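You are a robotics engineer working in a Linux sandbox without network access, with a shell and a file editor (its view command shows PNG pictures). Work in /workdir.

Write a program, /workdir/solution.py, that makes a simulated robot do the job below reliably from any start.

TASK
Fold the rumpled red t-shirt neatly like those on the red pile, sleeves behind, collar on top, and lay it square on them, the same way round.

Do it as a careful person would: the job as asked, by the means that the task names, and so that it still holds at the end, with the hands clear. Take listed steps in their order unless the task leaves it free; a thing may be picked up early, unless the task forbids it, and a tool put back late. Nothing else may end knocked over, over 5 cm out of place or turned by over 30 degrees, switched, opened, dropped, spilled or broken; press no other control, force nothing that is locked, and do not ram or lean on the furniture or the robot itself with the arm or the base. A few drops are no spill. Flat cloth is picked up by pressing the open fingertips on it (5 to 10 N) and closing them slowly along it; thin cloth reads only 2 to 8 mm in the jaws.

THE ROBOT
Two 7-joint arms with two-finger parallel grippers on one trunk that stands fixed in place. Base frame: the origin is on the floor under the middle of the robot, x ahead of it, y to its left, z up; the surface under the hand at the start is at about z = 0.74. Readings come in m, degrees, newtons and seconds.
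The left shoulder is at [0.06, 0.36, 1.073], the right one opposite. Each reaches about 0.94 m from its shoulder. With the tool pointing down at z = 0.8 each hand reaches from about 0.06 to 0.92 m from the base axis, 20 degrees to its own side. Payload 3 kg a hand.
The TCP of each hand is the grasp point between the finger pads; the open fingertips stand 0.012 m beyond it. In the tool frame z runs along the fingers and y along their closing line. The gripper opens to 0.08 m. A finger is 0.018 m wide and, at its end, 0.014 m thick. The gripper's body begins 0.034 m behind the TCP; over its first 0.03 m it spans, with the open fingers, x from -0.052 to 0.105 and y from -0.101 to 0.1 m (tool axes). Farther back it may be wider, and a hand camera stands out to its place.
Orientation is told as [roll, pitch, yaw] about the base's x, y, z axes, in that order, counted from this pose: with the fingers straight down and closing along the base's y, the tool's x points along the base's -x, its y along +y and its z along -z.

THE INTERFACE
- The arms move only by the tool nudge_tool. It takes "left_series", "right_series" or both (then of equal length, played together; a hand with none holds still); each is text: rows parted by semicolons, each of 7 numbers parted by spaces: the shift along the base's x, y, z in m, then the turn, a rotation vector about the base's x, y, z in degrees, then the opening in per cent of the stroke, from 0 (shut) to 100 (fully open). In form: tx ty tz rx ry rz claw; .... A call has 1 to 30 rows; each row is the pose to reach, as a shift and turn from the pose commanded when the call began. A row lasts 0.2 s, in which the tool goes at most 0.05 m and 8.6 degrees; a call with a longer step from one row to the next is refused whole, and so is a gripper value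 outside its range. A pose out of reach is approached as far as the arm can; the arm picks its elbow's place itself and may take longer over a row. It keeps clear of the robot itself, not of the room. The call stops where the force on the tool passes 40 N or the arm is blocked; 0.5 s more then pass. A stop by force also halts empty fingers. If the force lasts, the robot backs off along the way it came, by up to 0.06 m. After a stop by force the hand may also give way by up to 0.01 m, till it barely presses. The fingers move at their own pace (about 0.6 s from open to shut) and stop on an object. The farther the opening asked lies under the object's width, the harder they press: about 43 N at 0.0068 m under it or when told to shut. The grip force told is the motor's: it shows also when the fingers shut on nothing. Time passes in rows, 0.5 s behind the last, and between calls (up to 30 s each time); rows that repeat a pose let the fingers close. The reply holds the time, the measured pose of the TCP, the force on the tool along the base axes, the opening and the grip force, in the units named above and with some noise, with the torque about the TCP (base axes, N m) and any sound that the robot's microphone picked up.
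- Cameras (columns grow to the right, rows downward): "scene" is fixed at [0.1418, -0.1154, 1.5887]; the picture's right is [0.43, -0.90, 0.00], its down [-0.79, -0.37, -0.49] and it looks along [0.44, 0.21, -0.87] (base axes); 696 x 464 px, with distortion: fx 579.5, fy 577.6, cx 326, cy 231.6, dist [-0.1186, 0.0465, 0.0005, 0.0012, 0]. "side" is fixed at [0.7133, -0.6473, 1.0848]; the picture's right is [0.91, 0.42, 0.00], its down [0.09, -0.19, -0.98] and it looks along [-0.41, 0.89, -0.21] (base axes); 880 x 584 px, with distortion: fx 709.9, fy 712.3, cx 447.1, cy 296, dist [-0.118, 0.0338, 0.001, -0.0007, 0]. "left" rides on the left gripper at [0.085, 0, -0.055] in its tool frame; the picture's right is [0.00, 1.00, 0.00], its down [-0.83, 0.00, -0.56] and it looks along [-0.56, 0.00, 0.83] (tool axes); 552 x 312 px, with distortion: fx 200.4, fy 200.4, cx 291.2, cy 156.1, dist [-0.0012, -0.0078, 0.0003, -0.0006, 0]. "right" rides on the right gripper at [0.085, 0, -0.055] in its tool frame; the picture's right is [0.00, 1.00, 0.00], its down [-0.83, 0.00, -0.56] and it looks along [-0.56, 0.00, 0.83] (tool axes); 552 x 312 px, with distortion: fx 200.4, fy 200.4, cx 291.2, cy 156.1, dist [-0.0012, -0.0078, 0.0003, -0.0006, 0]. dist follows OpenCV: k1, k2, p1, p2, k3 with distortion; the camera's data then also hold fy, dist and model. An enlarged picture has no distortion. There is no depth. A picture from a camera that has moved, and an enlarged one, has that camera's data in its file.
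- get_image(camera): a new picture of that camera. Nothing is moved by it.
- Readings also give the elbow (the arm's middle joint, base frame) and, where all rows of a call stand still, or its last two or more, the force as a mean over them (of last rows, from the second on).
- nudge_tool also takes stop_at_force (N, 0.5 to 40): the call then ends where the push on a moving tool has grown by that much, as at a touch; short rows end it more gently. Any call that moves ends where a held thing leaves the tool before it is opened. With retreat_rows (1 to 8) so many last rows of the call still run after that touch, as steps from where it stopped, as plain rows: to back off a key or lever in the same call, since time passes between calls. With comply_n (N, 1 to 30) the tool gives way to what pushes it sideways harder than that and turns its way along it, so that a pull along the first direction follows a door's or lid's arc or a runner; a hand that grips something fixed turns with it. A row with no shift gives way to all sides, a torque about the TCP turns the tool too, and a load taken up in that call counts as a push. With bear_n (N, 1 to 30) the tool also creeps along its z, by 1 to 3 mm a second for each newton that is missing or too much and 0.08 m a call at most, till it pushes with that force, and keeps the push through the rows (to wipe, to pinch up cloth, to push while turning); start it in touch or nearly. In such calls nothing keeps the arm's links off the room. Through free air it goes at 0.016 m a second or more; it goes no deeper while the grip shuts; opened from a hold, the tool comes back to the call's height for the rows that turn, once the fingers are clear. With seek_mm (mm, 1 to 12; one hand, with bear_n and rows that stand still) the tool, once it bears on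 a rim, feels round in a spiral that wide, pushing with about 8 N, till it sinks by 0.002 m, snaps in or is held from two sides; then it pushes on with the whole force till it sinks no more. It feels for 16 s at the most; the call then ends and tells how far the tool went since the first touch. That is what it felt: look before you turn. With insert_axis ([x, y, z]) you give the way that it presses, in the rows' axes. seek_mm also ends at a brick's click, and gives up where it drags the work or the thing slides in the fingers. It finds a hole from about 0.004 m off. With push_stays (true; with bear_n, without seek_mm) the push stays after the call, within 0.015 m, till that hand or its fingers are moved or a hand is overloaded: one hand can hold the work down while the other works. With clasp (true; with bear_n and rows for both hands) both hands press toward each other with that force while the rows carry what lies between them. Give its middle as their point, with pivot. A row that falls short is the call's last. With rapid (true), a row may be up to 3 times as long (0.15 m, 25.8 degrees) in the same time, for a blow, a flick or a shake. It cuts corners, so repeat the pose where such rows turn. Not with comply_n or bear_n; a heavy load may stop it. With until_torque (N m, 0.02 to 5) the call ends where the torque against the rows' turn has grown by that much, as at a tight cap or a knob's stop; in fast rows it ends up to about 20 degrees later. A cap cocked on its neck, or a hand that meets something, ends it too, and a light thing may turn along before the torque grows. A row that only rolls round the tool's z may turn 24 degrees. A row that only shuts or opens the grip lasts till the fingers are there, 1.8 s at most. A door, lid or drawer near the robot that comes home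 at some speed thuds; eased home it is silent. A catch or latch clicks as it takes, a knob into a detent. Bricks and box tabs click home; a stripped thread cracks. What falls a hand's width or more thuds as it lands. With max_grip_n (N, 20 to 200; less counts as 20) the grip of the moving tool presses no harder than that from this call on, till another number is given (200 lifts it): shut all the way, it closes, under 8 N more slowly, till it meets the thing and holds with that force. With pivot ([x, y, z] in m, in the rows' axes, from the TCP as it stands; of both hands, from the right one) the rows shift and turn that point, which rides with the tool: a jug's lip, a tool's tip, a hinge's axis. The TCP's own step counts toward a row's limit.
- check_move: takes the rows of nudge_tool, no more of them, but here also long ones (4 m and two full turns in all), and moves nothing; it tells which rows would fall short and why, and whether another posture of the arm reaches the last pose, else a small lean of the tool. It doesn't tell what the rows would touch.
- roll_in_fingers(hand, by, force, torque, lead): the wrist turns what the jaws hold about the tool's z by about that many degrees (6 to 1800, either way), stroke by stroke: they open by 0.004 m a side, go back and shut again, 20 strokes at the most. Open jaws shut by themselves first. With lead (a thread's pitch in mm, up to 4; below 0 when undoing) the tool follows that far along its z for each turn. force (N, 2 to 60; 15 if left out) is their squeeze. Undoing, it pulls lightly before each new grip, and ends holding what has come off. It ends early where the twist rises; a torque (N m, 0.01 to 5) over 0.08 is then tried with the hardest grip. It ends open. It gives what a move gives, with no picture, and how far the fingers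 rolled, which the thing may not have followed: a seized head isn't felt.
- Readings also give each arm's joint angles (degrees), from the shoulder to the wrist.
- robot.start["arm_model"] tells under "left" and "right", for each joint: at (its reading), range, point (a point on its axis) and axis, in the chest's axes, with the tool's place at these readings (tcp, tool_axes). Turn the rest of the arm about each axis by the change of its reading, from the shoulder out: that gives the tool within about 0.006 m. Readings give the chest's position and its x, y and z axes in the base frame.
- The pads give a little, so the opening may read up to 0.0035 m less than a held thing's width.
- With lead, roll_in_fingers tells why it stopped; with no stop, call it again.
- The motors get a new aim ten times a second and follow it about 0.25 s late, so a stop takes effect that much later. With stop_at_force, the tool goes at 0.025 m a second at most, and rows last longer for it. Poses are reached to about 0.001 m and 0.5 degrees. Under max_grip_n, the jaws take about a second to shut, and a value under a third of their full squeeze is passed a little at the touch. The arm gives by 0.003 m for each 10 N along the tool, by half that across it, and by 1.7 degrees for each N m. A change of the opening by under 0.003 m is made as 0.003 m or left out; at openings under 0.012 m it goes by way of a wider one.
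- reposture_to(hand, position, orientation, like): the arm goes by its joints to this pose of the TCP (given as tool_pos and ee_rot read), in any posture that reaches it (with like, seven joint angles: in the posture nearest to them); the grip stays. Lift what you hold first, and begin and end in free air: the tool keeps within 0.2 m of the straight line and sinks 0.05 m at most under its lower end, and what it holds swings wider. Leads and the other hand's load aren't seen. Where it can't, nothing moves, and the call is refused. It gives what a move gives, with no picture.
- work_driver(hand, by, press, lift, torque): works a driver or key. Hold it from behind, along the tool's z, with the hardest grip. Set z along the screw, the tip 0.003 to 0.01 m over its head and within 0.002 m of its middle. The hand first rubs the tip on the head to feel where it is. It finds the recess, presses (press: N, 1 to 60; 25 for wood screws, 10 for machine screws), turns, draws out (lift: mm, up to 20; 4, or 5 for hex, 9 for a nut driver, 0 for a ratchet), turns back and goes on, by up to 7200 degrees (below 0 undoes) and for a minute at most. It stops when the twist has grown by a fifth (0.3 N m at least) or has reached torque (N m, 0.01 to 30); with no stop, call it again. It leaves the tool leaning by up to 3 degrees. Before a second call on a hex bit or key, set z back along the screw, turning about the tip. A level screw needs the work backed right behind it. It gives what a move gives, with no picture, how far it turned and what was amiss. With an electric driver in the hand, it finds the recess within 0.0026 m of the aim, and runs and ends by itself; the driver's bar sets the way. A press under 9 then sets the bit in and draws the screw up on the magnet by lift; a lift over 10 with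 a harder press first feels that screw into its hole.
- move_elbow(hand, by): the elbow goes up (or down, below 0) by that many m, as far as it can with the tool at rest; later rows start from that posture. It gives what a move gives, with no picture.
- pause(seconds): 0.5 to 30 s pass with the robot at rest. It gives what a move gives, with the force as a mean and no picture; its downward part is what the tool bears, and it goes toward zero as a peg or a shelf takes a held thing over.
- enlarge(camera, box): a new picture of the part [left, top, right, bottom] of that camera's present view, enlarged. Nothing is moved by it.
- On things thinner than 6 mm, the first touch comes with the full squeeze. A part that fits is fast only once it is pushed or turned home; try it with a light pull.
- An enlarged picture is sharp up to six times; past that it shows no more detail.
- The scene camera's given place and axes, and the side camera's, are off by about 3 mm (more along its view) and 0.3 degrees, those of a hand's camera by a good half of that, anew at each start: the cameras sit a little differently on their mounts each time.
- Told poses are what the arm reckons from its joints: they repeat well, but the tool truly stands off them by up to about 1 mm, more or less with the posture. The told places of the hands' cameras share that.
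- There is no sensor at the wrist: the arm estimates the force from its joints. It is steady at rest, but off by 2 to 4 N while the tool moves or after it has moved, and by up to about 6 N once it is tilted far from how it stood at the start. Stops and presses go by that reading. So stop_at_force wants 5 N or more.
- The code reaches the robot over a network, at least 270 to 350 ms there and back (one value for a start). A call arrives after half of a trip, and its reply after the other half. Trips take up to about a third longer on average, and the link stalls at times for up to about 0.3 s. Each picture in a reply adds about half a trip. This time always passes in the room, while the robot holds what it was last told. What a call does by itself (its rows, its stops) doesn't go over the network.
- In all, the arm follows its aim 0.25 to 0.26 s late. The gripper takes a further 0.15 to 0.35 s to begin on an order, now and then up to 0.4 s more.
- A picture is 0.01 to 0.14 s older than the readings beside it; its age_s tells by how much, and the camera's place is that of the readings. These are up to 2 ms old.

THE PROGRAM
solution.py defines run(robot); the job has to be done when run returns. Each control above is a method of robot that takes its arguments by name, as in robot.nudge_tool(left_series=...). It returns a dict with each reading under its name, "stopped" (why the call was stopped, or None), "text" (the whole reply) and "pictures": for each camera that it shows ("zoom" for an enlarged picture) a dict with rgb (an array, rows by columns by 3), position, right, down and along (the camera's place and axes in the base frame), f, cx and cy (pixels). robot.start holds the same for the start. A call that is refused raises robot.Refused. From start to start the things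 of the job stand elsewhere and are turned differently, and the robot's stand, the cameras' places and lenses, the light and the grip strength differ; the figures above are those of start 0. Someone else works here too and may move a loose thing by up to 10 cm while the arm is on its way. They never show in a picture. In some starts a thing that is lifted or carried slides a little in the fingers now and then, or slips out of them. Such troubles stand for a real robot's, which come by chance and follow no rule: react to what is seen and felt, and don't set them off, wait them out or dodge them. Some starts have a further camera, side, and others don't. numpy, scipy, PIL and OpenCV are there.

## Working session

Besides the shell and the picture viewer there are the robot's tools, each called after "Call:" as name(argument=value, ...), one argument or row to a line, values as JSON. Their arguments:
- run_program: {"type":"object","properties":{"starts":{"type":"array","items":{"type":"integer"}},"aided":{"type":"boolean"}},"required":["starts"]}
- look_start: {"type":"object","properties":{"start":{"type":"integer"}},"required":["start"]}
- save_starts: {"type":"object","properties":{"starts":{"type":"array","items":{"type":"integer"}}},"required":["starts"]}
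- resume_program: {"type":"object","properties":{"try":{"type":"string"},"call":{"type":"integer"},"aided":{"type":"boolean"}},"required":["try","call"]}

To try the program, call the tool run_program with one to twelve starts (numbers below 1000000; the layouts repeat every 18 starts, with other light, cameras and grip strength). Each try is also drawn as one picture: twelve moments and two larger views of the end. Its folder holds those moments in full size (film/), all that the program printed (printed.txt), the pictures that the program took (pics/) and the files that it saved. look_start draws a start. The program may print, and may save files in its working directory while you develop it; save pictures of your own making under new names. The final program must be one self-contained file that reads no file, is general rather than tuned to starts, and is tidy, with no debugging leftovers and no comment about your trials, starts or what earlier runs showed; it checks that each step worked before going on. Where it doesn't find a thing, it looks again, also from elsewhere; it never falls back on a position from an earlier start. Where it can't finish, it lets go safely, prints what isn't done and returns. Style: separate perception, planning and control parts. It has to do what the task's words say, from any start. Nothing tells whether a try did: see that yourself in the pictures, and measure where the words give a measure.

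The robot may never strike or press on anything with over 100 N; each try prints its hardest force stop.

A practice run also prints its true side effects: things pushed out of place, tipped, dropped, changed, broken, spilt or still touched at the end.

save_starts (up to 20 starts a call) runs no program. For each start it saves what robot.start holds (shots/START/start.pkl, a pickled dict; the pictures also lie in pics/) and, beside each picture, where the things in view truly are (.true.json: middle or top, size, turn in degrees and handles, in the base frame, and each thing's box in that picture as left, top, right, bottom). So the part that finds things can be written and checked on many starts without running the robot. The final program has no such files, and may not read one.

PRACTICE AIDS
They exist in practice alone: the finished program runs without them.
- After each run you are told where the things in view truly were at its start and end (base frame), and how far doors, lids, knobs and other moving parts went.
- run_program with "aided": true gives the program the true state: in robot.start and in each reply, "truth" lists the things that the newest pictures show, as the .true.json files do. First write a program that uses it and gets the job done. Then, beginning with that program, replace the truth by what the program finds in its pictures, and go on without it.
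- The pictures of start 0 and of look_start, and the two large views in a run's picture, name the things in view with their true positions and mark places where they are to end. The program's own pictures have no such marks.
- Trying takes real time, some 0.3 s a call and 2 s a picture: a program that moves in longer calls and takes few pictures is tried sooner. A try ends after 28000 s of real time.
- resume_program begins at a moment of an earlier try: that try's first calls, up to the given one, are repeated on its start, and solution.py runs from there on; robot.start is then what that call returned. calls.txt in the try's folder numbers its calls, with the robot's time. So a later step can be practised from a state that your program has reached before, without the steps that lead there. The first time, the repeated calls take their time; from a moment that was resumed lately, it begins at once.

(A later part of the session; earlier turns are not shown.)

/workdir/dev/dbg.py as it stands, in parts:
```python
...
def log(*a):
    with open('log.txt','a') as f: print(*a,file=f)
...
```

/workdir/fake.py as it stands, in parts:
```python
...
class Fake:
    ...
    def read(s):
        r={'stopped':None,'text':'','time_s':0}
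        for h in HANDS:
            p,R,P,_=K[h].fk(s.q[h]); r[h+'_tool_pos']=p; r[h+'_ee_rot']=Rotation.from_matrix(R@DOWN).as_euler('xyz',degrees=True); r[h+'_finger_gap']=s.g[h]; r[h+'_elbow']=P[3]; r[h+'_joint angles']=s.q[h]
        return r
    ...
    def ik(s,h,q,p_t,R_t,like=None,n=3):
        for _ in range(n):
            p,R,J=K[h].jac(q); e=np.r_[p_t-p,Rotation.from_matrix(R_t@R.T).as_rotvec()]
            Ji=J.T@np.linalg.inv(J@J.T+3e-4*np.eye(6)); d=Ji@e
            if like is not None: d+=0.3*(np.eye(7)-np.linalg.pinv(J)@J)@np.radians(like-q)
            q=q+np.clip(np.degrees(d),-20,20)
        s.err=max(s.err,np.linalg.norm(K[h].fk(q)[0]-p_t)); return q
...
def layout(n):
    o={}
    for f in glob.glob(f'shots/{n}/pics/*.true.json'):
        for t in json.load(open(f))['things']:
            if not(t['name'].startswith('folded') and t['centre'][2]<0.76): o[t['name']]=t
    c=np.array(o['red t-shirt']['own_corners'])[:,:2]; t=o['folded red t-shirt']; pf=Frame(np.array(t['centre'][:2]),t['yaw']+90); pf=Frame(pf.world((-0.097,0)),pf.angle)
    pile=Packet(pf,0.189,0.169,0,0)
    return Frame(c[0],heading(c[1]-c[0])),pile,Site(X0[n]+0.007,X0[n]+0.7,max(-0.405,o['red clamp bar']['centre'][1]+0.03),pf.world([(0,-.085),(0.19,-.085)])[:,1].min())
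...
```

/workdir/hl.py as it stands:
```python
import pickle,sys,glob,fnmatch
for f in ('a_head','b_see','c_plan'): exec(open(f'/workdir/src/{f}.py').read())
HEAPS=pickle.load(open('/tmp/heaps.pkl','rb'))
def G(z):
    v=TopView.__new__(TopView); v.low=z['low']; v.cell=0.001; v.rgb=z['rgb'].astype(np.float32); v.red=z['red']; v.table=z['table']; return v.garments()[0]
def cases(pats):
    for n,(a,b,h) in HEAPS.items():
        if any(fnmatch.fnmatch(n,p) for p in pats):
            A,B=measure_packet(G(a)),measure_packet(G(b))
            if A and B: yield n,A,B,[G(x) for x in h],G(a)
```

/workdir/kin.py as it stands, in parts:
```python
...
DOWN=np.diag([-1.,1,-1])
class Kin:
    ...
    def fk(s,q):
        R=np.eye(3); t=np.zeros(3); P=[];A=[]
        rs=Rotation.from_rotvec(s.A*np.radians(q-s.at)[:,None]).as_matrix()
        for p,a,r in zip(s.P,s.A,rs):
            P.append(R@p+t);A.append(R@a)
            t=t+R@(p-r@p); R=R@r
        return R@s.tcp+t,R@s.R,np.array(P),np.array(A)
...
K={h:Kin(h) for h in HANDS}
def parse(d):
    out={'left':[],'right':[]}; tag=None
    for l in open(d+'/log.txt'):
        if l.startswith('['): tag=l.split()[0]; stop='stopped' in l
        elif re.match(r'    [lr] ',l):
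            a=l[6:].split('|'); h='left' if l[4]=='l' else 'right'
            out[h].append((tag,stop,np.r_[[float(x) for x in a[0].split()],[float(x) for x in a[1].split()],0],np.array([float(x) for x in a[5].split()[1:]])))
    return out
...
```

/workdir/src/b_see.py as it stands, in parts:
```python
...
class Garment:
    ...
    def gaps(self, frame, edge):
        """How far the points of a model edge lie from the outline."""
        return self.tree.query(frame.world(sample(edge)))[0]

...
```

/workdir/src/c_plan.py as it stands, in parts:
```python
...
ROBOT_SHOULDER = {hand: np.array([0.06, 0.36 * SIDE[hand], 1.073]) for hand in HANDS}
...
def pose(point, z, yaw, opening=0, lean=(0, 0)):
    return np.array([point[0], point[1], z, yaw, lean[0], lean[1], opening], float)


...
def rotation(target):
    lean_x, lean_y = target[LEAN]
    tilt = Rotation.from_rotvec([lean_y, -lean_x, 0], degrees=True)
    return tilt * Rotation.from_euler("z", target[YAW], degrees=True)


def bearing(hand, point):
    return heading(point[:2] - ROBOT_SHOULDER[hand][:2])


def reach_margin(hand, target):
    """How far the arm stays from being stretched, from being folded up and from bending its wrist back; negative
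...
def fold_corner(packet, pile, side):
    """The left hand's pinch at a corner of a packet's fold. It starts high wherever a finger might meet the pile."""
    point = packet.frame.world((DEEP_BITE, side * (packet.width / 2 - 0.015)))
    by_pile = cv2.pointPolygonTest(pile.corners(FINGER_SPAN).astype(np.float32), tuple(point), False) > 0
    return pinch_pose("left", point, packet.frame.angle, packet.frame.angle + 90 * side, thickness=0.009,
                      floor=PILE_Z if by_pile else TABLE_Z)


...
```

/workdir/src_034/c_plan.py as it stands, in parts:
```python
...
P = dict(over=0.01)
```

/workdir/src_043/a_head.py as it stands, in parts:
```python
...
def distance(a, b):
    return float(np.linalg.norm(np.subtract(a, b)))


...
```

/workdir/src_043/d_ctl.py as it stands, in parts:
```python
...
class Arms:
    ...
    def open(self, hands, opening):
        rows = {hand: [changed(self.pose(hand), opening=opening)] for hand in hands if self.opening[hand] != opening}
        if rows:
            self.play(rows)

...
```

```bash
cd /workdir; cat fake.py; ls runs | tail -30; cat tr.py; cat hv.py | head -60
```

```text
import sys,json,glob,inspect,importlib
exec(open('/workdir/kin.py').read())
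for f in ('d_ctl','e_job'): exec(open(f'/workdir/src/{f}.py').read())
class Fake:
    class Refused(Exception): pass
    def __init__(s,n):
        st=pickle.load(open(f'shots/{n}/start.pkl','rb')); s.q={h:np.array(st[h+'_joint angles'],float) for h in HANDS}; s.g={h:0.08 for h in HANDS}; s.start=s.read(); s.reset()
    def reset(s): s.gap=(9,'');s.ey=0;s.err=0;s.lim=(99,'');s.low=9;s.ty=0
    def read(s):
        r={'stopped':None,'text':'','time_s':0}
        for h in HANDS:
            p,R,P,_=K[h].fk(s.q[h]); r[h+'_tool_pos']=p; r[h+'_ee_rot']=Rotation.from_matrix(R@DOWN).as_euler('xyz',degrees=True); r[h+'_finger_gap']=s.g[h]; r[h+'_elbow']=P[3]; r[h+'_joint angles']=s.q[h]
        return r
    def note(s):
        s.gap=min(s.gap,gap(s.q['left'],s.q['right'])); p,R,P,_=K['left'].fk(s.q['left']); s.ey=max(s.ey,P[3][1])
        s.ty=max(s.ty,max((p+R@[x,y,-0.05])[1] for x in (-.052,.105) for y in (-.1,.1)))
        for h in HANDS:
            m=np.minimum(s.q[h]-K[h].rng[:,0],K[h].rng[:,1]-s.q[h]); s.lim=min(s.lim,(m.min(),h[0]+str(m.argmin()+1)))
            p,R,_,_=K[h].fk(s.q[h]); s.low=min(s.low,min((p+R@[x,y,-0.034])[2] for x in (-.052,.105) for y in (-.1,.1))-TABLE_Z)
    def ik(s,h,q,p_t,R_t,like=None,n=3):
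        for _ in range(n):
            p,R,J=K[h].jac(q); e=np.r_[p_t-p,Rotation.from_matrix(R_t@R.T).as_rotvec()]
            Ji=J.T@np.linalg.inv(J@J.T+3e-4*np.eye(6)); d=Ji@e
            if like is not None: d+=0.3*(np.eye(7)-np.linalg.pinv(J)@J)@np.radians(like-q)
            q=q+np.clip(np.degrees(d),-20,20)
        s.err=max(s.err,np.linalg.norm(K[h].fk(q)[0]-p_t)); return q
    def nudge_tool(s,left_series=None,right_series=None,**o):
        rows={h:np.array([[float(x) for x in r.split()] for r in t.split(';')]) for h,t in (('left',left_series),('right',right_series)) if t}
        base={h:K[h].fk(s.q[h])[:2] for h in rows}
        for h,r in rows.items():
            a=np.vstack([np.zeros(7),r]); assert len(r)<=30
            assert np.linalg.norm(np.diff(a[:,:3],axis=0),axis=1).max()<=0.05
            rr=Rotation.from_rotvec(a[:,3:6],degrees=True); assert np.degrees((rr[1:]*rr[:-1].inv()).magnitude()).max()<=8.6
        for k in range(len(next(iter(rows.values())))):
            for h,r in rows.items():
                s.q[h]=s.ik(h,s.q[h],base[h][0]+r[k,:3],Rotation.from_rotvec(r[k,3:6],degrees=True).as_matrix()@base[h][1]); s.g[h]=max(0.0025,r[k,6]*0.0008)
            s.note()
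        return s.read()
    def reposture_to(s,hand,position,orientation,like):
        q0=s.q[hand]; q1=s.ik(hand,np.array(like),np.array(position),Rotation.from_euler('xyz',orientation,degrees=True).as_matrix()@DOWN,np.array(like),30)
        for q in np.linspace(q0,q1,8): s.q[hand]=q; s.note()
        return s.read()
    def move_elbow(s,**k): return s.read()
    def report(s,tag):
        flag=(s.gap[0]<0.185 and 'F' in s.gap[1]) or s.gap[0]<0.125 or s.ey>0.405 or s.err>0.003 or s.lim[0]<5 or s.low<0.012
        if flag or VERB: print('  %s%-7s gap %.3f %s ey %.2f ty %.2f err %.3f lim %.0f %s low %.3f'%('!' if flag else ' ',tag,*s.gap,s.ey,s.ty,s.err,*s.lim,s.low))
        s.reset()
def load_view(f):
    z=np.load(f); v=TopView.__new__(TopView); v.low=z['low']; v.cell=0.001; v.rgb=z['rgb'].astype(np.float32); v.red=z['red']; v.table=z['table']; return v
def garment(f): return max(load_view(f).garments(),key=lambda g:g.area)
def moved(g,a,b):
    import copy; g=copy.copy(g); g.outline=b.world(a.local(g.outline)); g.centre=b.world(a.local(g.centre)); g.normals=(g.normals@a.axes.T)@b.axes; g.tree=cKDTree(g.outline); return g
X0={**{k:0.255 for k in (3,4,6,8,11,12,15)},**{k:0.305 for k in (0,1,2,5,13,14,16)},**{k:0.355 for k in (9,10,17)},7:0.455}
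def layout(n):
    o={}
    for f in glob.glob(f'shots/{n}/pics/*.true.json'):
        for t in json.load(open(f))['things']:
            if not(t['name'].startswith('folded') and t['centre'][2]<0.76): o[t['name']]=t
    c=np.array(o['red t-shirt']['own_corners'])[:,:2]; t=o['folded red t-shirt']; pf=Frame(np.array(t['centre'][:2]),t['yaw']+90); pf=Frame(pf.world((-0.097,0)),pf.angle)
    pile=Packet(pf,0.189,0.169,0,0)
    return Frame(c[0],heading(c[1]-c[0])),pile,Site(X0[n]+0.007,X0[n]+0.7,max(-0.405,o['red clamp bar']['centre'][1]+0.03),pf.world([(0,-.085),(0.19,-.085)])[:,1].min())
def poly(F,pts):
    v=TopView.__new__(TopView); v.low=np.array([0.1,-0.6]); v.cell=0.001; m=np.zeros((1000,1200),np.uint8)
    cv2.fillPoly(m,[np.round((F.world(pts)-v.low)[:,::-1]*1000).astype(np.int32)],1); return Garment(v,m>0)
VERB='-v' in sys.argv
for a in sys.argv[1:]:
    if '=' in a: (globals() if a[0].isupper() else P)[a.split('=')[0]]=float(a.split('=')[1])
_bf=best_frame; LAST=[None]
def best_frame(*a): LAST[0]=_bf(*a); return LAST[0]
if __name__=='__main__':
    import types
    Arms.picture=lambda *a:None; table_view=lambda *a:types.SimpleNamespace(differs=lambda o:False)
    G1,G4,G5=garment('runs/017_start3/v01.npz'),garment('runs/017_start3/v04.npz'),garment('runs/020_start4/v06.npz'); F3=layout(3)[0]; cuff,hem=next(cuff_and_hem_corners(G1))
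    for n in [int(a) for a in sys.argv[1:] if a.isdigit()] or range(18):
        F,pile,site=layout(n); r=Fake(n); job=Job(r); job.site=site; job.pile=pile; job.shirt_at=F.world((0.1,0.1)); job.aim=lambda h,*a,job=job:job.pictures_from(*a); job.measure_pile=job.look_at_pile=lambda *a:job.aim('left',pile.frame.world((0.1,0))-(0,0.05),0.45)
        tr=lambda c:Corner(F.world(F3.local(c.point)),c.along+F.angle-F3.angle,c.inward+F.angle-F3.angle)
        job.aim('right',job.shirt_at,0.53); job.look_at_pile(); job.aim('right',job.shirt_at,0.53)
        m=plan_side_hang(tr(cuff),tr(hem),site); A=LAST[0]; r.report('look')
        job.hang_and_lay(G1,m); r.report('pass1'); assert within_reach(m.pinches); job.aim('right',job.shirt_at,0.53); r.report('look')
        old=Frame(np.array([0.32,0.08]),0); g=moved(G4,old,A)
        m=plan_shoulder_hang(find_top(g),site); B=LAST[0]; print(n,np.round(site,2),'lay1',A.origin.round(3),A.angle,'lay2',B.origin.round(3),B.angle); job.hang_and_lay(G1,m); r.report('pass2'); job.aim('right',job.shirt_at,0.53); r.report('look')
        g=poly(B,[(-0.383,-0.145),(-0.158,-0.145),(-0.18,-0.168),*TOP_EDGE,(-0.18,0.168),(-0.158,0.145),(-0.383,0.145)])
        job.hang_and_lay(G1,plan_shoulder_hang(top_of(g,B),site)); r.report('rehang'); job.aim('right',job.shirt_at,0.53); r.report('look')
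        for k,c in enumerate(side_corners(g,B,True)):
            m=plan_side_hang(*c,site)
            if not within_reach(m.pinches): print('   reset',k,'out of reach',[round(reach_margin(h,m.pinches[h]),3) for h in HANDS]); continue
            job.hang_and_lay(G1,m); r.report('reset%d'%k); job.aim('right',job.shirt_at,0.53); r.report('look')
        for side in (1,-1):
            if side<0: g=poly(B,[(-0.383,-0.145),(-0.158,-0.145),(-0.18,-0.168),*TOP_EDGE[:8],(-0.02,0.08),(-0.383,0.08)])
            m=plan_side_fold(g,Body(B,() if side==1 else (1,),1,1),0.169,site); job.carry_out(m,G1.centre,0.03,0.005); r.report('side%d'%side); job.aim('right',job.shirt_at,0.53); r.report('look')
        g=poly(B,[(-0.383,-0.088),(-0.022,-0.088),(0,-0.049),(-0.01,0),(0,0.049),(-0.022,0.088),(-0.383,0.088)])
        m=plan_half_fold(g,B,site); job.carry_out(m,G1.centre,0.03,0.005); r.report('half'); job.aim('right',job.shirt_at,0.53); r.report('look')
        draw=distance(m.paths['left'][0][:2],m.pinches['left'][:2])
        pk=Packet(Frame(B.world((-0.19+draw,0)),B.angle-180),0.19,0.177,0,0); job.transfer(G1,pk); r.report('transfer')
        for side,da,sh in (1,-12,(0.03,-0.01)),(-1,12,(0.03,0.01)):
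            job.look_at_pile(); r.report('look'); m=plan_tug(Packet(Frame(pile.frame.world(sh),pile.frame.angle+da),0.19,0.177,0,0),pile); job.carry_out(m,G1.centre,0.012,0); r.report('tug%d'%side)
            if VERB: print(np.round(m.pinches['left'],2),round(pile.frame.angle))
        job.look_at_pile(); r.report('look'); job.take_off(Packet(pile.frame,0.19,0.177,0,0),pile); r.report('takeoff'); job.look_at_pile(); r.report('look')
        if VERB: print(np.round(plan_transfer(pk,pile,site).paths['left'],2)[::4,:6])
043_start389
043_start390
043_start391
043_start392
043_start394
043_start395
044_start396
044_start397
044_start398
044_start399
044_start400
044_start401
044_start402
044_start403
044_start404
044_start405
044_start406
044_start407
045_start410
045_start412
045_start414
045_start415
045_start416
045_start418
045_start420
045_start421
045_start423
045_start427
045_start439
045_start457
exec(open('/workdir/hl.py').read())
exec([l for l in open('/workdir/fake.py') if l.startswith('X0')][0])
rows=[]
for n,A,B,H,pk in cases(sys.argv[1:]):
    if n in('039_start361','039_start371'): continue
    k=int(n[9:])%18; g=H[0]; E=find_on_pile(g,B,A); l=B.frame.local(g.outline); c=B.frame.local(E.corners())
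    m=plan_transfer(A,B,Site(X0[k],X0[k]+0.7,-0.4,0.2)); p=np.array(m.paths['left'])
    xy=B.frame.local(p[:,:2]); d=np.r_[np.cumsum(np.linalg.norm(np.diff(xy[::-1],axis=0),axis=1))[::-1],0]
    P=lambda w:np.array([np.interp(w,d[::-1],xy[::-1,j]) for j in (0,1)])
    hs=[heading(P(a)-P(b)) for a,b in ((0.04,0.1),(0.1,0.16),(0.16,0.22),(0.22,0.3))]
    rows.append((k,'%s L%2d hd%4.0f turn%3.0f | a%3.0f lagL%3.0f lagR%3.0f yL%3.0f | L%3.0f R%3.0f T%3.0f | course %4.0f%4.0f%4.0f%4.0f yaw%4.0f lean %.0f'%(n[:3]+n[9:],k,B.frame.angle,B.frame.angle-A.frame.angle,wrap(E.frame.angle-B.frame.angle),c[0,0]*1e3,c[1,0]*1e3,(c[0,1]-A.width/2)*1e3,*(1e3*np.array([l[:,1].max()-B.width/2,-l[:,1].min()-B.width/2,l[:,0].max()-B.length])),*hs,p[-1,3]-B.frame.angle,np.linalg.norm(p[:,4:6],axis=1).max())))
for k,r in sorted(rows): print(r)
# hv.py [-1] pats: estimates over heap pictures -> view/a.png
exec(open('/workdir/hl.py').read())
def draw(g,B,E,t):
    S=780; F=B.frame; a,b=np.meshgrid(np.arange(0.235,-0.04,-1/S),np.arange(0.125,-0.125,-1/S),indexing='ij'); w=F.world(np.stack([a,b],-1))
    rgb=g.view.rgb*(190/np.percentile(g.view.rgb[...,0],90)); c=((w-g.view.low)*1000).astype(np.float32)
    im=np.clip(cv2.remap(rgb,c[...,1],c[...,0],cv2.INTER_CUBIC),0,255).astype(np.uint8)
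    px=lambda l:np.stack([(0.125-l[:,1])*S,(0.235-l[:,0])*S],1).astype(np.int32)
    for p in px(F.local(B.corners())): cv2.drawMarker(im,tuple(map(int,p)),(0,255,255),0,7)
    for p in px(F.local(E.corners())): cv2.circle(im,tuple(map(int,p)),2,(255,255,0),-1)
    cv2.putText(im,t,(2,10),0,.38,(255,255,255)); return im
tiles=[]
for n,A,B,H,_ in cases([a for a in sys.argv[1:] if a[0]!='-']):
    for g in H[:1 if '-1' in sys.argv else 3]:
        E=find_on_pile(g,B,A); tiles.append(draw(g,B,E,'%s L%d a%.0f m%.0f o%.0f'%(n[9:],int(n[9:])%18,wrap(E.frame.angle-B.frame.angle),E.misfit(B)*1e3,overhang(g,B)*1e3)))
C=9; tiles+=[tiles[0]*0]*(-len(tiles)%C if len(tiles)>C else 0)
cv2.imwrite('view/a.png',np.vstack([np.hstack(tiles[i:i+C]) for i in range(0,len(tiles),C)])[...,::-1])
```

```bash
cd /workdir; cat dev/dbg.py dev/redo.py; cat kin.py
```

```text
# ---- development wrapper ----
import time as _time, traceback as _tb, inspect as _insp
_T0=_time.time()
def log(*a):
    with open('log.txt','a') as f: print(*a,file=f)
def _fmt(v):
    if isinstance(v,np.ndarray): return '('+' '.join('%.3f'%x for x in v.ravel()[:8])+')'
    if isinstance(v,(float,np.floating)): return '%.4f'%v if abs(v)<1 else '%.1f'%v
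    if isinstance(v,dict): return '{'+', '.join('%s:%s'%(str(k)[:1] if isinstance(k,str) else k,_fmt(x)) for k,x in v.items())+'}'
    if isinstance(v,(tuple,list)): return type(v).__name__[0]+'['+' '.join(_fmt(x) for x in v)+']'
    if isinstance(v,Garment): return 'G(%s a%.3f p%.1f)'%(_fmt(v.centre),v.area,v.print_area()*1e4)
    return str(v)[:30]
_play=Arms.play
def _lplay(s,rows,**o):
    tag='/'.join([f.function for f in _insp.stack()[1:4] if f.function not in('move','w','carry')][:2])
    try: _play(s,rows,**o)
    finally:
        l=s.readings; f=lambda v,n=3:' '.join('%.*f'%(n,x) for x in v)
        log('[%s] t=%.1f real=%.0f %s'%(tag,l['time_s'],_time.time()-_T0,l['stopped'] or ''))
        for h in HANDS:
            if h in rows: log('   ',h[0],f(l[h+'_tool_pos']),'|',f(s.pose(h)[3:6],0),'| F',f(l[h+'_wrist_force'],0),'| gap %.1f'%(l[h+'_finger_gap']*1e3),'| el',f(l[h+'_elbow'],2),'| q',f(l[h+'_joint angles'],0))
        extra=[x for x in l['text'].split('\n') if not x.startswith(('left_','right_','time_s','chest','left joints','right joints','stopped in'))]
        if extra: log('    !!',extra)
Arms.play=_lplay
_go=Arms.go
def _lgo(s,h,t):
    t0=s.readings['time_s']
    try: _go(s,h,t)
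    finally:
        l=s.readings; f=lambda v,n=3:' '.join('%.*f'%(n,x) for x in v)
        if l['time_s']!=t0:
            log('[go] t=%.1f real=%.0f %s'%(l['time_s'],_time.time()-_T0,l['stopped'] or ''))
            log('   ',h[0],f(l[h+'_tool_pos']),'|',f(s.pose(h)[3:6],0),'| F',f(l[h+'_wrist_force'],0),'| gap %.1f'%(l[h+'_finger_gap']*1e3),'| el',f(l[h+'_elbow'],2),'| q',f(l[h+'_joint angles'],0))
            extra=[x for x in l['text'].split('\n') if not x.startswith(('left_','right_','time_s','chest','left joints','right joints','stopped in'))]
            if extra: log('    !!',extra)
Arms.go=_lgo
def _trace(fn):
    def w(*a,**k):
        r=fn(*a,**k); log('>',fn.__name__,_fmt(r)[:200]); return r
    return w
for _n in [n for n in list(globals()) if n.startswith(('find_','measure_','plan_','fit_'))]: globals()[_n]=_trace(globals()[_n])
_n_img=[0]
_detail=Job.detail
def _ldetail(s,*a,**k):
    g=_detail(s,*a,**k); _n_img[0]+=1
    if g is not None:
        log('> detail',_n_img[0],_fmt(g))
        np.savez_compressed('v%02d.npz'%_n_img[0],rgb=g.view.rgb.astype(np.uint8),low=g.view.low,red=g.view.red,table=g.view.table)
    return g
Job.detail=_ldetail

_run=Job.run
def _lrun(s):
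    try: _run(s)
    except Exception as e:
        log('EXC',_tb.format_exc()[-900:]); print('EXC',repr(e)[:150])
Job.run=_lrun
_close=Arms.close_up
def _lclose(s,camera,picture,points):
    pixels, size = project(picture, points), np.array(picture["rgb"].shape[1::-1])
    low, high = np.clip(pixels.min(axis=0), 0, size - 20), np.clip(pixels.max(axis=0), 20, size)
    r=s.robot.enlarge(camera=camera, box=[int(k) for k in (*low, *high)])
    if r.get('truth'):
        T=r['truth'] if isinstance(r['truth'],list) else r['truth']['things']
        log('> truth',' | '.join(sorted('%s %s %s'%(t['name'][:3],t['centre'],t.get('top_z',t.get('yaw'))) for t in T if 'shirt' in t['name'])))
    return r["pictures"]["zoom"]
Arms.close_up=_lclose
def _ldiff(s,o):
    a=ndimage.binary_opening(s.red & o.table | s.table & o.red, iterations=2).sum()*s.cell**2; log('> swapped %.5f'%a); return _diff(s,o)
_diff=TopView.differs; TopView.differs=_ldiff
_sq=Job.square_up
def _rsq(s,heap):
    done=_sq(s,heap)
    if done and s.take_offs==0:
        log('> FORCED', s.undone); print('first placement:',s.undone or 'ok')
        packet=find_on_pile(heap,s.pile,s.carried); s.take_off(packet,s.pile); return False
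    return done
Job.square_up=_rsq
import numpy as np,pickle,re,glob
from scipy.spatial.transform import Rotation
exec(open('/workdir/src/a_head.py').read()); exec(open('/workdir/src/b_see.py').read()); exec(open('/workdir/src/c_plan.py').read())
ST=pickle.load(open('/workdir/shots/0/start.pkl','rb'))
DOWN=np.diag([-1.,1,-1])
class Kin:
    def __init__(s,hand):
        m=ST['arm_model'][hand]; s.at=np.array(m['at']); s.rng=np.array(m['range']); s.P=np.array(m['point'])+ST['chest position']; s.A=np.array(m['axis'])
        s.tcp=np.array(m['tcp'])+ST['chest position']; s.R=np.array(m['tool_axes']).T
    def fk(s,q):
        R=np.eye(3); t=np.zeros(3); P=[];A=[]
        rs=Rotation.from_rotvec(s.A*np.radians(q-s.at)[:,None]).as_matrix()
        for p,a,r in zip(s.P,s.A,rs):
            P.append(R@p+t);A.append(R@a)
            t=t+R@(p-r@p); R=R@r
        return R@s.tcp+t,R@s.R,np.array(P),np.array(A)
    def jac(s,q):
        p,R,P,A=s.fk(q); return p,R,np.vstack([np.cross(A,p-P).T,A.T])
    def step(s,q,target,W=np.ones(7),lam=1e-4,n=3,wr=1.0):
        Rt=rotation(target).as_matrix()@DOWN
        for _ in range(n):
            p,R,J=s.jac(q); e=np.r_[target[:3]-p,Rotation.from_matrix(Rt@R.T).as_rotvec()*wr]; J=J*np.r_[1,1,1,wr,wr,wr][:,None]
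            q=q+np.degrees(W*(J.T@np.linalg.solve((J*W)@J.T+lam*np.eye(6),e)))
        return q
K={h:Kin(h) for h in HANDS}
def parse(d):
    out={'left':[],'right':[]}; tag=None
    for l in open(d+'/log.txt'):
        if l.startswith('['): tag=l.split()[0]; stop='stopped' in l
        elif re.match(r'    [lr] ',l):
            a=l[6:].split('|'); h='left' if l[4]=='l' else 'right'
            out[h].append((tag,stop,np.r_[[float(x) for x in a[0].split()],[float(x) for x in a[1].split()],0],np.array([float(x) for x in a[5].split()[1:]])))
    return out
def chain(h,q,n=7):
    p,R,P,A=K[h].fk(q); top=P[6]-0.107*R[:,2]
    pts=[P[1],P[3],P[4],top,p-0.06*R[:,2]]
    return np.vstack([np.linspace(a,b,k) for a,b,k in zip(pts,pts[1:],(8,12,4,7))]),P
def gap(ql,qr):
    a,_=chain('left',ql); b,_=chain('right',qr); D=np.linalg.norm(a[:,None]-b[None],axis=2); i,j=np.unravel_index(D.argmin(),D.shape)
    nm=lambda i:'UUUUUUUUFFFFFFFFFFFFWWWWHHHHHHH'[i]
    return D.min(),nm(i)+nm(j)
def planar(h,t,q3=0):
    d=t[:2]-[0.06,0.36*SIDE[h]]; sg=1
    q=np.array([-heading(d)*(1 if h=='left' else -1),20,q3,110,0,50,0.]); 
    p,R,_,_=K[h].fk(q)
    y=heading((R@DOWN)@[1,0,0]); q[6]+=(t[3]-y)*np.sign(K[h].A[6][2])
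    W=np.ones(7);W[2]=0
    return K[h].step(q,t,W=W,lam=1e-3,n=25)
```

```bash
cd /workdir; grep -n -B14 -A6 'stopped\|blocked' runs/045_start418/log.txt | cut -c1-220 | head -90; python3 - <<'E'
import sys; sys.argv=['x']
exec(open('fake.py').read().split("if __name__")[0])
for n in range(18):
    F,pile,site=layout(n); s=''
    for side in (1,-1):
        p=fold_corner(pile,pile,side); s+=' | %s yaw %4.0f wrist %4.0f lean %s m %.3f d %.2f'%(p[:2].round(2),p[3],p[3]-bearing('left',p),p[4:6].round(),reach_margin('left',p),distance(p[:2],ROBOT_SHOULDER['left'][:2]))
    print(n,'%4.0f'%pile.frame.angle,s)
E
```

```text
241-[go] t=259.5 real=1073 
242-    l 0.505 0.288 1.115 | -90 0 15 | F -0 0 -0 | gap 35.7 | el 0.05 0.36 1.40 | q 16 -16 -1 130 -16 71 -70
243-[open/pictures_from] t=261.2 real=1074 
244-    l 0.505 0.288 1.115 | -90 0 15 | F -1 1 -0 | gap 80.0 | el 0.05 0.36 1.40 | q 16 -16 -1 130 -16 71 -69
245-> detail 10 G((0.503 0.353) a0.034 p35.4)
246-> find_on_pile P[F[(0.424 0.409) -34.4] 0.2066 0.1781 (0.003 -0.091 0.005 -0.092 0.007 -0.092 0.009 -0.093) (0.033 -0.050 0.033 -0.049 0.032 -0.049 0.039 -0.053)]
247-> FORCED None
248-> find_on_pile P[F[(0.424 0.409) -34.4] 0.2066 0.1781 (0.003 -0.091 0.005 -0.092 0.007 -0.092 0.009 -0.093) (0.033 -0.050 0.033 -0.049 0.032 -0.049 0.039 -0.053)]
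249-> plan_take_off M[{l:(0.392 0.342 0.807 -169.399 1.976 -10.560 42.000)} {l:l[(0.395 0.321 0.850 -169.399 0.000 -0.000 0.000) (0.406 0.256 0.900 -169.399 0.000 -0.000 0.000) (0.436 0.083 0.840 -169.399 0.000 -0.000 0.
250-[go] t=268.1 real=1086 
251-    l 0.480 0.338 0.896 | -169 2 -11 | F 1 1 0 | gap 80.0 | el 0.13 0.37 1.39 | q 29 -4 -27 153 19 29 -184
252-[open/take] t=269.8 real=1088 
253-    l 0.480 0.338 0.897 | -169 2 -11 | F 2 1 0 | gap 34.1 | el 0.12 0.37 1.39 | q 29 -4 -27 153 18 29 -184
254-> swapped 0.00000
255:[pinch/take] t=274.2 real=1094 stopped in row 1 (left hand): the arm was blocked (forearm on something outside); the commanded pose is now the measured one
256-    l 0.479 0.338 0.896 | -169 2 -10 | F 0 0 -0 | gap 34.1 | el 0.12 0.52 1.35 | q 82 -29 -89 152 -36 34 -145
257-    !! ['the left forearm leant on something, up to 42 N', 'hardest press of base, trunk or arm so far: 39 N', 'stops so far: 1']
258-[open/let_go] t=278.8 real=1098 
259-    l 0.479 0.338 0.896 | -169 2 -10 | F 0 -1 1 | gap 37.1 | el 0.12 0.43 1.38 | q 75 -13 -77 154 -5 28 -168
260-    !! ['hardest press of base, trunk or arm so far: 39 N', 'stops so far: 1']
261-[open/let_go] t=280.7 real=1100 
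0    2  | [0.52 0.34] yaw   92 wrist   95 lean [11.  0.] m 0.021 d 0.46 | [0.52 0.2 ] yaw  -88 wrist  -69 lean [11.  0.] m 0.030 d 0.49
1   18  | [0.48 0.42] yaw  108 wrist  100 lean [10.  3.] m 0.016 d 0.43 | [0.52 0.29] yaw  -72 wrist  -63 lean [10.  3.] m 0.028 d 0.47
2  -24  | [0.56 0.38] yaw   66 wrist   64 lean [10. -4.] m 0.033 d 0.50 | [0.5  0.25] yaw -114 wrist -101 lean [10. -4.] m 0.021 d 0.45
3   -1  | [0.33 0.46] yaw   44 wrist   24 lean [ -2. -16.] m -0.008 d 0.29 | [0.33 0.32] yaw  -46 wrist  -37 lean [-6. 22.] m -0.011 d 0.27
4  -37  | [0.48 0.45] yaw   53 wrist   41 lean [ 9. -6.] m 0.029 d 0.43 | [0.4  0.34] yaw -172 wrist -168 lean [  1. -11.] m 0.007 d 0.34
5  -22  | [0.44 0.45] yaw   68 wrist   54 lean [10. -4.] m 0.016 d 0.39 | [0.38 0.32] yaw -157 wrist -150 lean [  2. -11.] m -0.007 d 0.33
6   31  | [0.44 0.37] yaw  -59 wrist  -60 lean [9. 6.] m 0.013 d 0.38 | [0.52 0.25] yaw  -59 wrist  -45 lean [9. 6.] m 0.034 d 0.47
7   16  | [0.68 0.44] yaw  106 wrist   99 lean [10.  3.] m 0.053 d 0.62 | [0.71 0.3 ] yaw  -74 wrist  -69 lean [10.  3.] m 0.063 d 0.66
8   11  | [0.37 0.34] yaw  -34 wrist  -30 lean [-0. 13.] m -0.007 d 0.31 | [0.4 0.2] yaw  -79 wrist  -54 lean [11.  2.] m 0.014 d 0.37
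9   30  | [0.54 0.45] yaw  -60 wrist  -70 lean [9. 5.] m 0.030 d 0.49 | [0.61 0.33] yaw  -60 wrist  -57 lean [9. 5.] m 0.046 d 0.55
10   -6  | [0.42 0.47] yaw   84 wrist   67 lean [11. -1.] m 0.010 d 0.38 | [0.4  0.33] yaw -141 wrist -136 lean [ 7. -8.] m -0.001 d 0.35
11  -11  | [0.42 0.45] yaw   79 wrist   65 lean [11. -2.] m 0.009 d 0.37 | [0.39 0.31] yaw -146 wrist -137 lean [ 6. -9.] m -0.011 d 0.34
12   -5  | [0.38 0.5 ] yaw   70 wrist   46 lean [10. -4.] m 0.001 d 0.35 | [0.37 0.36] yaw -140 wrist -141 lean [  1. -13.] m -0.018 d 0.31
13   27  | [0.46 0.41] yaw  -63 wrist  -70 lean [10.  5.] m 0.014 d 0.40 | [0.52 0.28] yaw  -63 wrist  -54 lean [10.  5.] m 0.031 d 0.47
14    7  | [0.36 0.4 ] yaw  -38 wrist  -45 lean [-1. 15.] m -0.015 d 0.31 | [0.38 0.26] yaw  -38 wrist  -20 lean [7. 8.] m 0.001 d 0.34
15   -9  | [0.34 0.39] yaw   36 wrist   31 lean [ -8. -19.] m -0.007 d 0.28 | [0.31 0.25] yaw  -54 wrist  -30 lean [-2. 20.] m -0.007 d 0.28
16   11  | [0.36 0.27] yaw  -34 wrist  -17 lean [ 4. 10.] m -0.006 d 0.32 | [0.39 0.13] yaw  -79 wrist  -44 lean [11.  2.] m 0.023 d 0.40
17  -20  | [0.46 0.4 ] yaw   70 wrist   65 lean [10. -4.] m 0.015 d 0.40 | [0.41 0.27] yaw -110 wrist  -95 lean [10. -4.] m 0.005 d 0.37
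```

```bash
cd /workdir; python3 - <<'E'
import sys; sys.argv=['x']
exec(open('fake.py').read().split("if __name__")[0])
print(K['left'].rng.T)
r=Fake(4); r.q['left']=np.array([29,-4,-27,153,19,29,-184.])
a=pose((0.48,0.338),0.897,-169.4,0,(2,-10.6)); b=pose((0.392,0.342),0.807,-169.4,0,(2,-10.6))
for t in np.linspace(a,b,5):
    r.q['left']=r.ik('left',r.q['left'],t[:3],rotation(t).as_matrix()@DOWN,n=6); print(r.q['left'].round(),K['left'].fk(r.q['left'])[2][3].round(2))
# stats: all logged left poses near the shoulder
rows=[]
for d in sorted(glob.glob('runs/0[34]*')):
    try: P=parse(d)
    except Exception as e: continue
    for tag,stop,t,q in P['left']:
        if tag.startswith('[pinch') and (q[3]>150 or q[5]<25 or q[6]<-150): rows.append((d[5:],stop,t[:6].round(2).tolist(),q.tolist()))
print(len(rows))
for x in rows[::max(1,len(rows)//45)]: print(*x)
E
```

```text
[[-164.  -99. -164.    6. -164.  -33. -209.]
 [ 164.   99.  164.  174.  164.  179.  119.]]
[  29.   -4.  -27.  153.   19.   29. -184.] [0.12 0.37 1.39]
[  29.   -3.  -27.  157.   23.   25. -188.] [0.13 0.36 1.39]
[  31.   -1.  -27.  160.   30.   20. -194.] [0.14 0.36 1.39]
[  32.    2.  -26.  163.   42.   17. -203.] [0.15 0.35 1.39]
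[  33.    6.  -23.  163.   59.   14. -217.] [0.17 0.33 1.38]
1038
032_start199 False [0.6, 0.17, 0.76, -145.0, -0.0, 0.0] [12.0, 36.0, 7.0, 121.0, -9.0, 24.0, -120.0]
032_start201 False [0.53, 0.22, 0.75, -151.0, 0.0, -0.0] [5.0, 30.0, 9.0, 135.0, -16.0, 16.0, -122.0]
032_start204 False [0.53, 0.17, 0.76, -151.0, 0.0, 0.0] [14.0, 30.0, 7.0, 133.0, -12.0, 18.0, -120.0]
032_start207 False [0.6, 0.24, 0.75, -161.0, 0.0, -0.0] [6.0, 34.0, 6.0, 124.0, -9.0, 22.0, -142.0]
032_start211 False [0.72, 0.13, 0.76, -176.0, 0.0, -0.0] [15.0, 52.0, 4.0, 88.0, -5.0, 40.0, -154.0]
032_start212 False [0.61, 0.16, 0.76, -46.0, 0.0, -0.0] [22.0, 37.0, -2.0, 118.0, 4.0, 24.0, -29.0]
033_start218 False [0.34, -0.2, 0.76, -43.0, 11.0, -10.0] [66.0, 40.0, -4.0, 117.0, -19.0, 9.0, 39.0]
033_start219 False [0.44, 0.2, 0.76, -131.0, -3.0, -11.0] [20.0, 23.0, 6.0, 147.0, 47.0, 12.0, -152.0]
033_start223 False [0.47, -0.2, 0.76, -32.0, 13.0, -8.0] [58.0, 48.0, -4.0, 101.0, -9.0, 18.0, 31.0]
033_start224 False [0.56, -0.05, 0.76, 45.0, 8.0, -8.0] [45.0, 42.0, -5.0, 110.0, 15.0, 17.0, 73.0]
033_start226 False [0.63, 0.06, 0.77, 45.0, 7.0, -8.0] [35.0, 41.0, -6.0, 111.0, 21.0, 19.0, 56.0]
033_start229 False [0.58, 0.04, 0.76, 48.0, 8.0, -7.0] [41.0, 39.0, -7.0, 117.0, 24.0, 14.0, 61.0]
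033_start232 False [0.47, 0.04, 0.76, -135.0, -4.0, -11.0] [26.0, 32.0, 11.0, 131.0, 20.0, 15.0, -118.0]
034_start308 False [0.32, -0.2, 0.76, -45.0, 11.0, -10.0] [85.0, 42.0, -16.0, 119.0, 23.0, 8.0, 7.0]
034_start310 False [0.32, -0.14, 0.76, -45.0, 10.0, -11.0] [63.0, 35.0, -3.0, 128.0, -33.0, 3.0, 48.0]
034_start314 False [0.46, 0.08, 0.76, -155.0, -12.0, -11.0] [17.0, 29.0, 15.0, 134.0, 19.0, 24.0, -143.0]
034_start316 False [0.76, 0.15, 0.76, -170.0, 0.0, -0.0] [14.0, 58.0, 3.0, 77.0, -3.0, 45.0, -152.0]
034_start318 False [0.62, 0.22, 0.76, -48.0, 10.0, -11.0] [6.0, 36.0, 9.0, 124.0, 26.0, 8.0, -60.0]
034_start322 False [0.57, -0.07, 0.76, 47.0, 8.0, -8.0] [46.0, 45.0, -5.0, 106.0, 13.0, 19.0, 78.0]
036_start343 False [0.59, 0.17, 0.76, -145.0, 0.0, -0.0] [11.0, 35.0, 7.0, 122.0, -10.0, 24.0, -118.0]
036_start344 False [0.61, -0.06, 0.76, 40.0, 7.0, -9.0] [38.0, 47.0, -1.0, 100.0, 8.0, 22.0, 70.0]
036_start346 False [0.48, 0.13, 0.76, -154.0, -11.0, -11.0] [12.0, 29.0, 14.0, 135.0, 20.0, 24.0, -148.0]
036_start349 False [0.66, 0.0, 0.77, 54.0, 9.0, -6.0] [34.0, 48.0, -3.0, 98.0, 8.0, 24.0, 79.0]
036_start352 False [0.66, 0.23, 0.76, -44.0, 11.0, -11.0] [8.0, 40.0, 5.0, 117.0, 26.0, 12.0, -57.0]
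036_start357 False [0.63, 0.13, 0.76, -47.0, 10.0, -11.0] [21.0, 39.0, 3.0, 119.0, 28.0, 10.0, -51.0]
042_start376 False [0.37, 0.28, 0.8, -44.0, 6.0, 9.0] [16.0, 6.0, -8.0, 164.0, -62.0, 10.0, 24.0]
043_start383 False [0.62, -0.0, 0.77, 40.0, 7.0, -8.0] [33.0, 44.0, 0.0, 106.0, 9.0, 21.0, 65.0]
043_start386 False [0.6, 0.14, 0.76, -183.0, 0.0, -0.0] [19.0, 37.0, 2.0, 117.0, -3.0, 25.0, -159.0]
043_start387 False [0.65, 0.07, 0.77, 45.0, 7.0, -8.0] [29.0, 43.0, -3.0, 107.0, 15.0, 20.0, 59.0]
043_start390 False [0.31, -0.06, 0.76, -48.0, 10.0, -11.0] [64.0, 31.0, -14.0, 138.0, -60.0, -7.0, 65.0]
043_start392 False [0.47, 0.15, 0.76, -153.0, -11.0, -11.0] [11.0, 27.0, 13.0, 137.0, 22.0, 24.0, -150.0]
045_start410 False [0.46, 0.14, 0.76, -150.0, -11.0, -11.0] [11.0, 26.0, 15.0, 140.0, 23.0, 22.0, -147.0]
045_start412 False [0.33, -0.22, 0.76, -44.0, 11.0, -10.0] [66.0, 42.0, -2.0, 113.0, -19.0, 11.0, 38.0]
045_start414 False [0.54, 0.12, 0.76, -167.0, 0.0, -0.0] [16.0, 34.0, 9.0, 126.0, -14.0, 21.0, -131.0]
045_start415 False [0.54, 0.22, 0.76, -156.0, -0.0, 0.0] [7.0, 29.0, 7.0, 134.0, -13.0, 17.0, -131.0]
045_start415 False [0.59, 0.03, 0.77, 53.0, 9.0, -6.0] [45.0, 40.0, -11.0, 115.0, 25.0, 16.0, 67.0]
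045_start416 False [0.6, -0.05, 0.76, 41.0, 7.0, -8.0] [37.0, 46.0, -0.0, 103.0, 6.0, 21.0, 73.0]
045_start420 False [0.5, 0.23, 0.8, -66.0, 10.0, 4.0] [3.0, 19.0, 8.0, 145.0, -49.0, 11.0, -8.0]
045_start421 False [0.79, 0.1, 0.76, -179.0, 0.0, -0.0] [16.0, 68.0, 5.0, 58.0, -6.0, 55.0, -157.0]
045_start421 False [0.47, -0.2, 0.76, -33.0, 13.0, -8.0] [58.0, 48.0, -4.0, 101.0, -8.0, 17.0, 30.0]
045_start421 False [0.66, 0.03, 0.77, 56.0, 9.0, -6.0] [31.0, 46.0, -3.0, 101.0, 7.0, 22.0, 79.0]
045_start423 False [0.8, 0.13, 0.76, -196.0, 0.0, -0.0] [10.0, 69.0, 12.0, 56.0, -14.0, 56.0, -173.0]
045_start427 False [0.57, 0.02, 0.76, 57.0, 9.0, -6.0] [48.0, 40.0, -11.0, 117.0, 26.0, 14.0, 71.0]
045_start439 False [0.58, -0.1, 0.76, -40.0, 12.0, -10.0] [44.0, 48.0, -3.0, 102.0, 5.0, 16.0, -3.0]
045_start439 False [0.47, -0.18, 0.76, -28.0, 13.0, -7.0] [52.0, 46.0, 0.0, 104.0, -22.0, 17.0, 44.0]
045_start457 False [0.52, 0.07, 0.76, -139.0, -8.0, -14.0] [15.0, 35.0, 15.0, 125.0, 18.0, 23.0, -129.0]
```

```bash
cd /workdir; cat > sh.py <<'E'
import re,glob,sys,numpy as np
rows=[]
for d in sorted(sum((glob.glob('runs/'+p) for p in sys.argv[1:]),[])):
    try: L=open(d+'/log.txt').read().split('\n')
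    except: continue
    area=0; k=0
    while k<len(L):
        l=L[k]
        if l.startswith('> detail'): area=float(re.search(r' a([\d.]+)',l).group(1)); nv=l.split()[2]
        if l.startswith('> plan_side_hang') and not L[k+1].startswith('> plan_side_hang'):
            m=re.findall(r'\(([-\d.]+) ([-\d.]+) ',l)[:2]; p=np.array(m,float); dd=np.linalg.norm(p[0]-p[1])
            F=0; ex=set(); j=k+1; gaps=[]; spans=[]
            while j<len(L) and not L[j].startswith('> detail'):
                if L[j].startswith('[hang_and_lay'):
                    P=[]
                    for x in L[j+1:j+3]:
                        a=x[6:].split('|')
                        if len(a)>3: F=max(F,np.linalg.norm([float(v) for v in a[2].split()[1:]])); P.append([float(v) for v in a[0].split()]); gaps.append(a[3].split()[1])
                    if len(P)==2: spans.append(np.linalg.norm(np.subtract(*P)))
                if 'stopped' in L[j]: ex.add(L[j][L[j].index('stopped'):][:70])
                j+=1
            rows.append((area,'%s v%s a%.3f d%.3f span %s F%.0f g%s %s'%(d[5:].replace('_start','/'),nv,area,dd,' '.join('%.2f'%s for s in spans[:2]),F,gaps[:2],ex or '')))
        k+=1
rows.sort()
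for a,r in rows:
    if a<0.068 or float(re.search(r' F(\d+)',r).group(1))>9 or 'stopped' in r or float(re.search(r' d([\d.]+)',r).group(1))<0.19: print(r)
print(len(rows))
E
python3 sh.py '036_*' '043_*' '045_*'
```

```text
045/414 v13 a0.026 d0.162 span  F0 g[] 
045/414 v14 a0.026 d0.183 span 0.22 0.24 F4 g['2.9', '5.5'] 
045/414 v12 a0.027 d0.162 span  F0 g[] 
045/421 v27 a0.030 d0.199 span  F0 g[] 
045/421 v28 a0.030 d0.159 span 0.19 0.21 F20 g['1.1', '3.9'] 
045/427 v14 a0.030 d0.172 span 0.18 0.19 F4 g['4.6', '3.0'] 
045/439 v25 a0.031 d0.198 span 0.23 0.25 F21 g['2.2', '3.6'] 
045/421 v7 a0.032 d0.171 span 0.18 0.19 F25 g['3.4', '3.4'] 
045/414 v11 a0.033 d0.177 span 0.20 0.23 F40 g['2.0', '4.2'] {'stopped in row 2 (right hand): the force on the tool passed its limit '}
045/421 v19 a0.033 d0.205 span  F0 g[] 
045/421 v20 a0.033 d0.174 span 0.20 0.22 F28 g['1.7', '3.9'] 
045/410 v11 a0.034 d0.159 span 0.18 0.21 F29 g['2.4', '4.0'] {'stopped in row 22 (right hand): the arm was blocked; the commanded pos'}
045/412 v13 a0.034 d0.151 span  F0 g[] 
045/412 v14 a0.034 d0.159 span  F0 g[] 
045/412 v15 a0.034 d0.221 span 0.26 0.29 F9 g['2.0', '5.4'] 
045/415 v13 a0.034 d0.200 span 0.24 0.26 F12 g['2.0', '3.5'] 
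045/416 v11 a0.034 d0.139 span  F0 g[] 
045/416 v12 a0.034 d0.160 span 0.19 0.21 F11 g['1.6', '2.2'] 
045/420 v11 a0.034 d0.176 span 0.21 0.23 F20 g['2.2', '2.9'] 
045/423 v13 a0.034 d0.178 span 0.21 0.23 F23 g['2.0', '3.3'] 
045/427 v13 a0.034 d0.154 span 0.15 0.16 F4 g['3.2', '2.3'] 
045/421 v36 a0.035 d0.164 span 0.14 0.15 F28 g['4.5', '2.0'] 
045/439 v7 a0.036 d0.145 span 0.14 F1 g['3.6', '3.6'] 
045/439 v8 a0.036 d0.232 span 0.26 0.29 F4 g['2.9', '1.8'] 
045/457 v11 a0.036 d0.211 span 0.25 0.27 F17 g['2.4', '3.5'] 
045/421 v8 a0.042 d0.161 span 0.17 0.18 F16 g['3.9', '2.0'] 
036/343 v2 a0.043 d0.227 span 0.26 0.29 F2 g['2.4', '3.3'] 
036/344 v2 a0.043 d0.228 span 0.26 0.29 F2 g['2.6', '2.4'] 
036/345 v2 a0.043 d0.227 span 0.26 0.29 F3 g['1.7', '2.7'] 
036/346 v2 a0.043 d0.227 span 0.26 0.29 F2 g['1.8', '2.8'] 
036/355 v2 a0.043 d0.228 span 0.26 0.29 F4 g['2.1', '3.6'] 
036/357 v2 a0.043 d0.228 span 0.26 0.29 F3 g['2.3', '2.3'] 
036/358 v2 a0.043 d0.228 span 0.26 0.29 F2 g['2.4', '2.4'] 
043/384 v2 a0.043 d0.226 span 0.26 0.29 F5 g['2.0', '2.6'] 
043/386 v2 a0.043 d0.226 span 0.26 0.29 F3 g['1.9', '2.9'] 
043/387 v2 a0.043 d0.227 span 0.26 0.29 F2 g['2.4', '2.4'] 
043/391 v2 a0.043 d0.226 span 0.26 0.29 F3 g['2.4', '2.6'] 
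043/392 v2 a0.043 d0.228 span 0.26 0.29 F3 g['1.8', '2.4'] 
043/395 v2 a0.043 d0.227 span 0.26 0.29 F3 g['1.9', '2.4'] 
045/410 v2 a0.043 d0.227 span 0.26 0.29 F3 g['2.2', '2.4'] 
045/412 v2 a0.043 d0.226 span 0.26 0.29 F4 g['2.0', '2.0'] 
045/414 v2 a0.043 d0.226 span 0.26 0.29 F3 g['2.0', '2.7'] 
045/415 v2 a0.043 d0.228 span 0.26 0.29 F4 g['2.0', '2.7'] 
045/416 v2 a0.043 d0.227 span 0.26 0.29 F2 g['2.4', '2.8'] 
045/421 v2 a0.043 d0.228 span 0.26 0.29 F4 g['2.5', '2.2'] 
045/423 v2 a0.043 d0.227 span 0.26 0.29 F3 g['2.4', '2.9'] 
045/439 v2 a0.043 d0.227 span 0.26 0.29 F2 g['2.5', '2.9'] 
036/342 v2 a0.044 d0.227 span 0.26 0.29 F3 g['2.5', '2.5'] 
036/348 v2 a0.044 d0.230 span 0.26 0.29 F3 g['2.5', '2.1'] 
036/349 v2 a0.044 d0.230 span 0.26 0.29 F2 g['2.3', '2.3'] 
036/351 v2 a0.044 d0.229 span 0.26 0.29 F3 g['2.0', '2.6'] 
036/352 v2 a0.044 d0.228 span 0.26 0.29 F2 g['1.8', '2.4'] 
043/379 v2 a0.044 d0.229 span 0.26 0.29 F4 g['2.5', '2.5'] 
043/383 v2 a0.044 d0.230 span 0.26 0.29 F5 g['2.0', '2.5'] 
043/385 v2 a0.044 d0.229 span 0.26 0.29 F3 g['2.3', '2.3'] 
043/389 v2 a0.044 d0.227 span 0.26 0.29 F3 g['2.2', '3.0'] 
043/390 v2 a0.044 d0.229 span 0.26 0.29 F2 g['1.9', '2.2'] 
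043/394 v2 a0.044 d0.229 span 0.26 0.29 F2 g['2.5', '2.5'] 
045/418 v2 a0.044 d0.227 span 0.26 0.29 F4 g['2.4', '2.9'] 
045/420 v2 a0.044 d0.230 span 0.26 0.29 F2 g['1.8', '2.2'] 
045/427 v2 a0.044 d0.228 span 0.26 0.29 F2 g['1.7', '2.5'] 
045/457 v2 a0.044 d0.229 span 0.26 0.29 F3 g['2.7', '2.9'] 
045/412 v16 a0.046 d0.188 span  F0 g[] 
045/412 v17 a0.046 d0.212 span 0.25 0.28 F6 g['1.0', '4.4'] 
045/421 v29 a0.046 d0.163 span 0.17 0.17 F9 g['3.9', '3.4'] 
045/439 v9 a0.052 d0.252 span 0.26 0.29 F7 g['2.5', '2.2'] 
045/414 v17 a0.053 d0.353 span 0.30 0.29 F4 g['4.8', '2.3'] 
045/416 v13 a0.053 d0.235 span 0.24 0.25 F3 g['2.4', '2.6'] 
045/414 v18 a0.054 d0.227 span 0.26 0.29 F4 g['3.0', '3.2'] 
045/421 v9 a0.055 d0.262 span 0.26 0.29 F4 g['2.5', '2.5'] 
045/414 v15 a0.056 d0.190 span  F0 g[] 
045/414 v16 a0.056 d0.277 span 0.27 0.27 F3 g['2.3', '2.6'] 
045/427 v15 a0.058 d0.260 span 0.25 0.25 F3 g['2.5', '2.5'] 
045/420 v12 a0.059 d0.243 span 0.26 0.29 F3 g['2.2', '3.6'] 
045/410 v12 a0.061 d0.197 span 0.21 0.21 F25 g['2.0', '2.2'] 
045/421 v21 a0.062 d0.228 span 0.26 0.29 F3 g['2.2', '2.8'] 
045/421 v37 a0.063 d0.195 span 0.23 0.25 F33 g['3.1', '2.8'] 
045/420 v17 a0.064 d0.238 span  F0 g[] 
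045/423 v14 a0.064 d0.218 span 0.26 0.29 F4 g['3.5', '2.4'] 
045/420 v18 a0.065 d0.277 span 0.27 0.26 F3 g['4.1', '2.3'] 
045/439 v10 a0.083 d0.249 span 0.26 0.29 F12 g['2.5', '2.9'] 
045/412 v19 a0.090 d0.176 span 0.21 0.23 F5 g['2.4', '3.1'] 
045/421 v30 a0.095 d0.194 span 0.22 0.25 F28 g['2.2', '2.2'] 
045/439 v14 a0.106 d0.185 span  F0 g[] 
109
```

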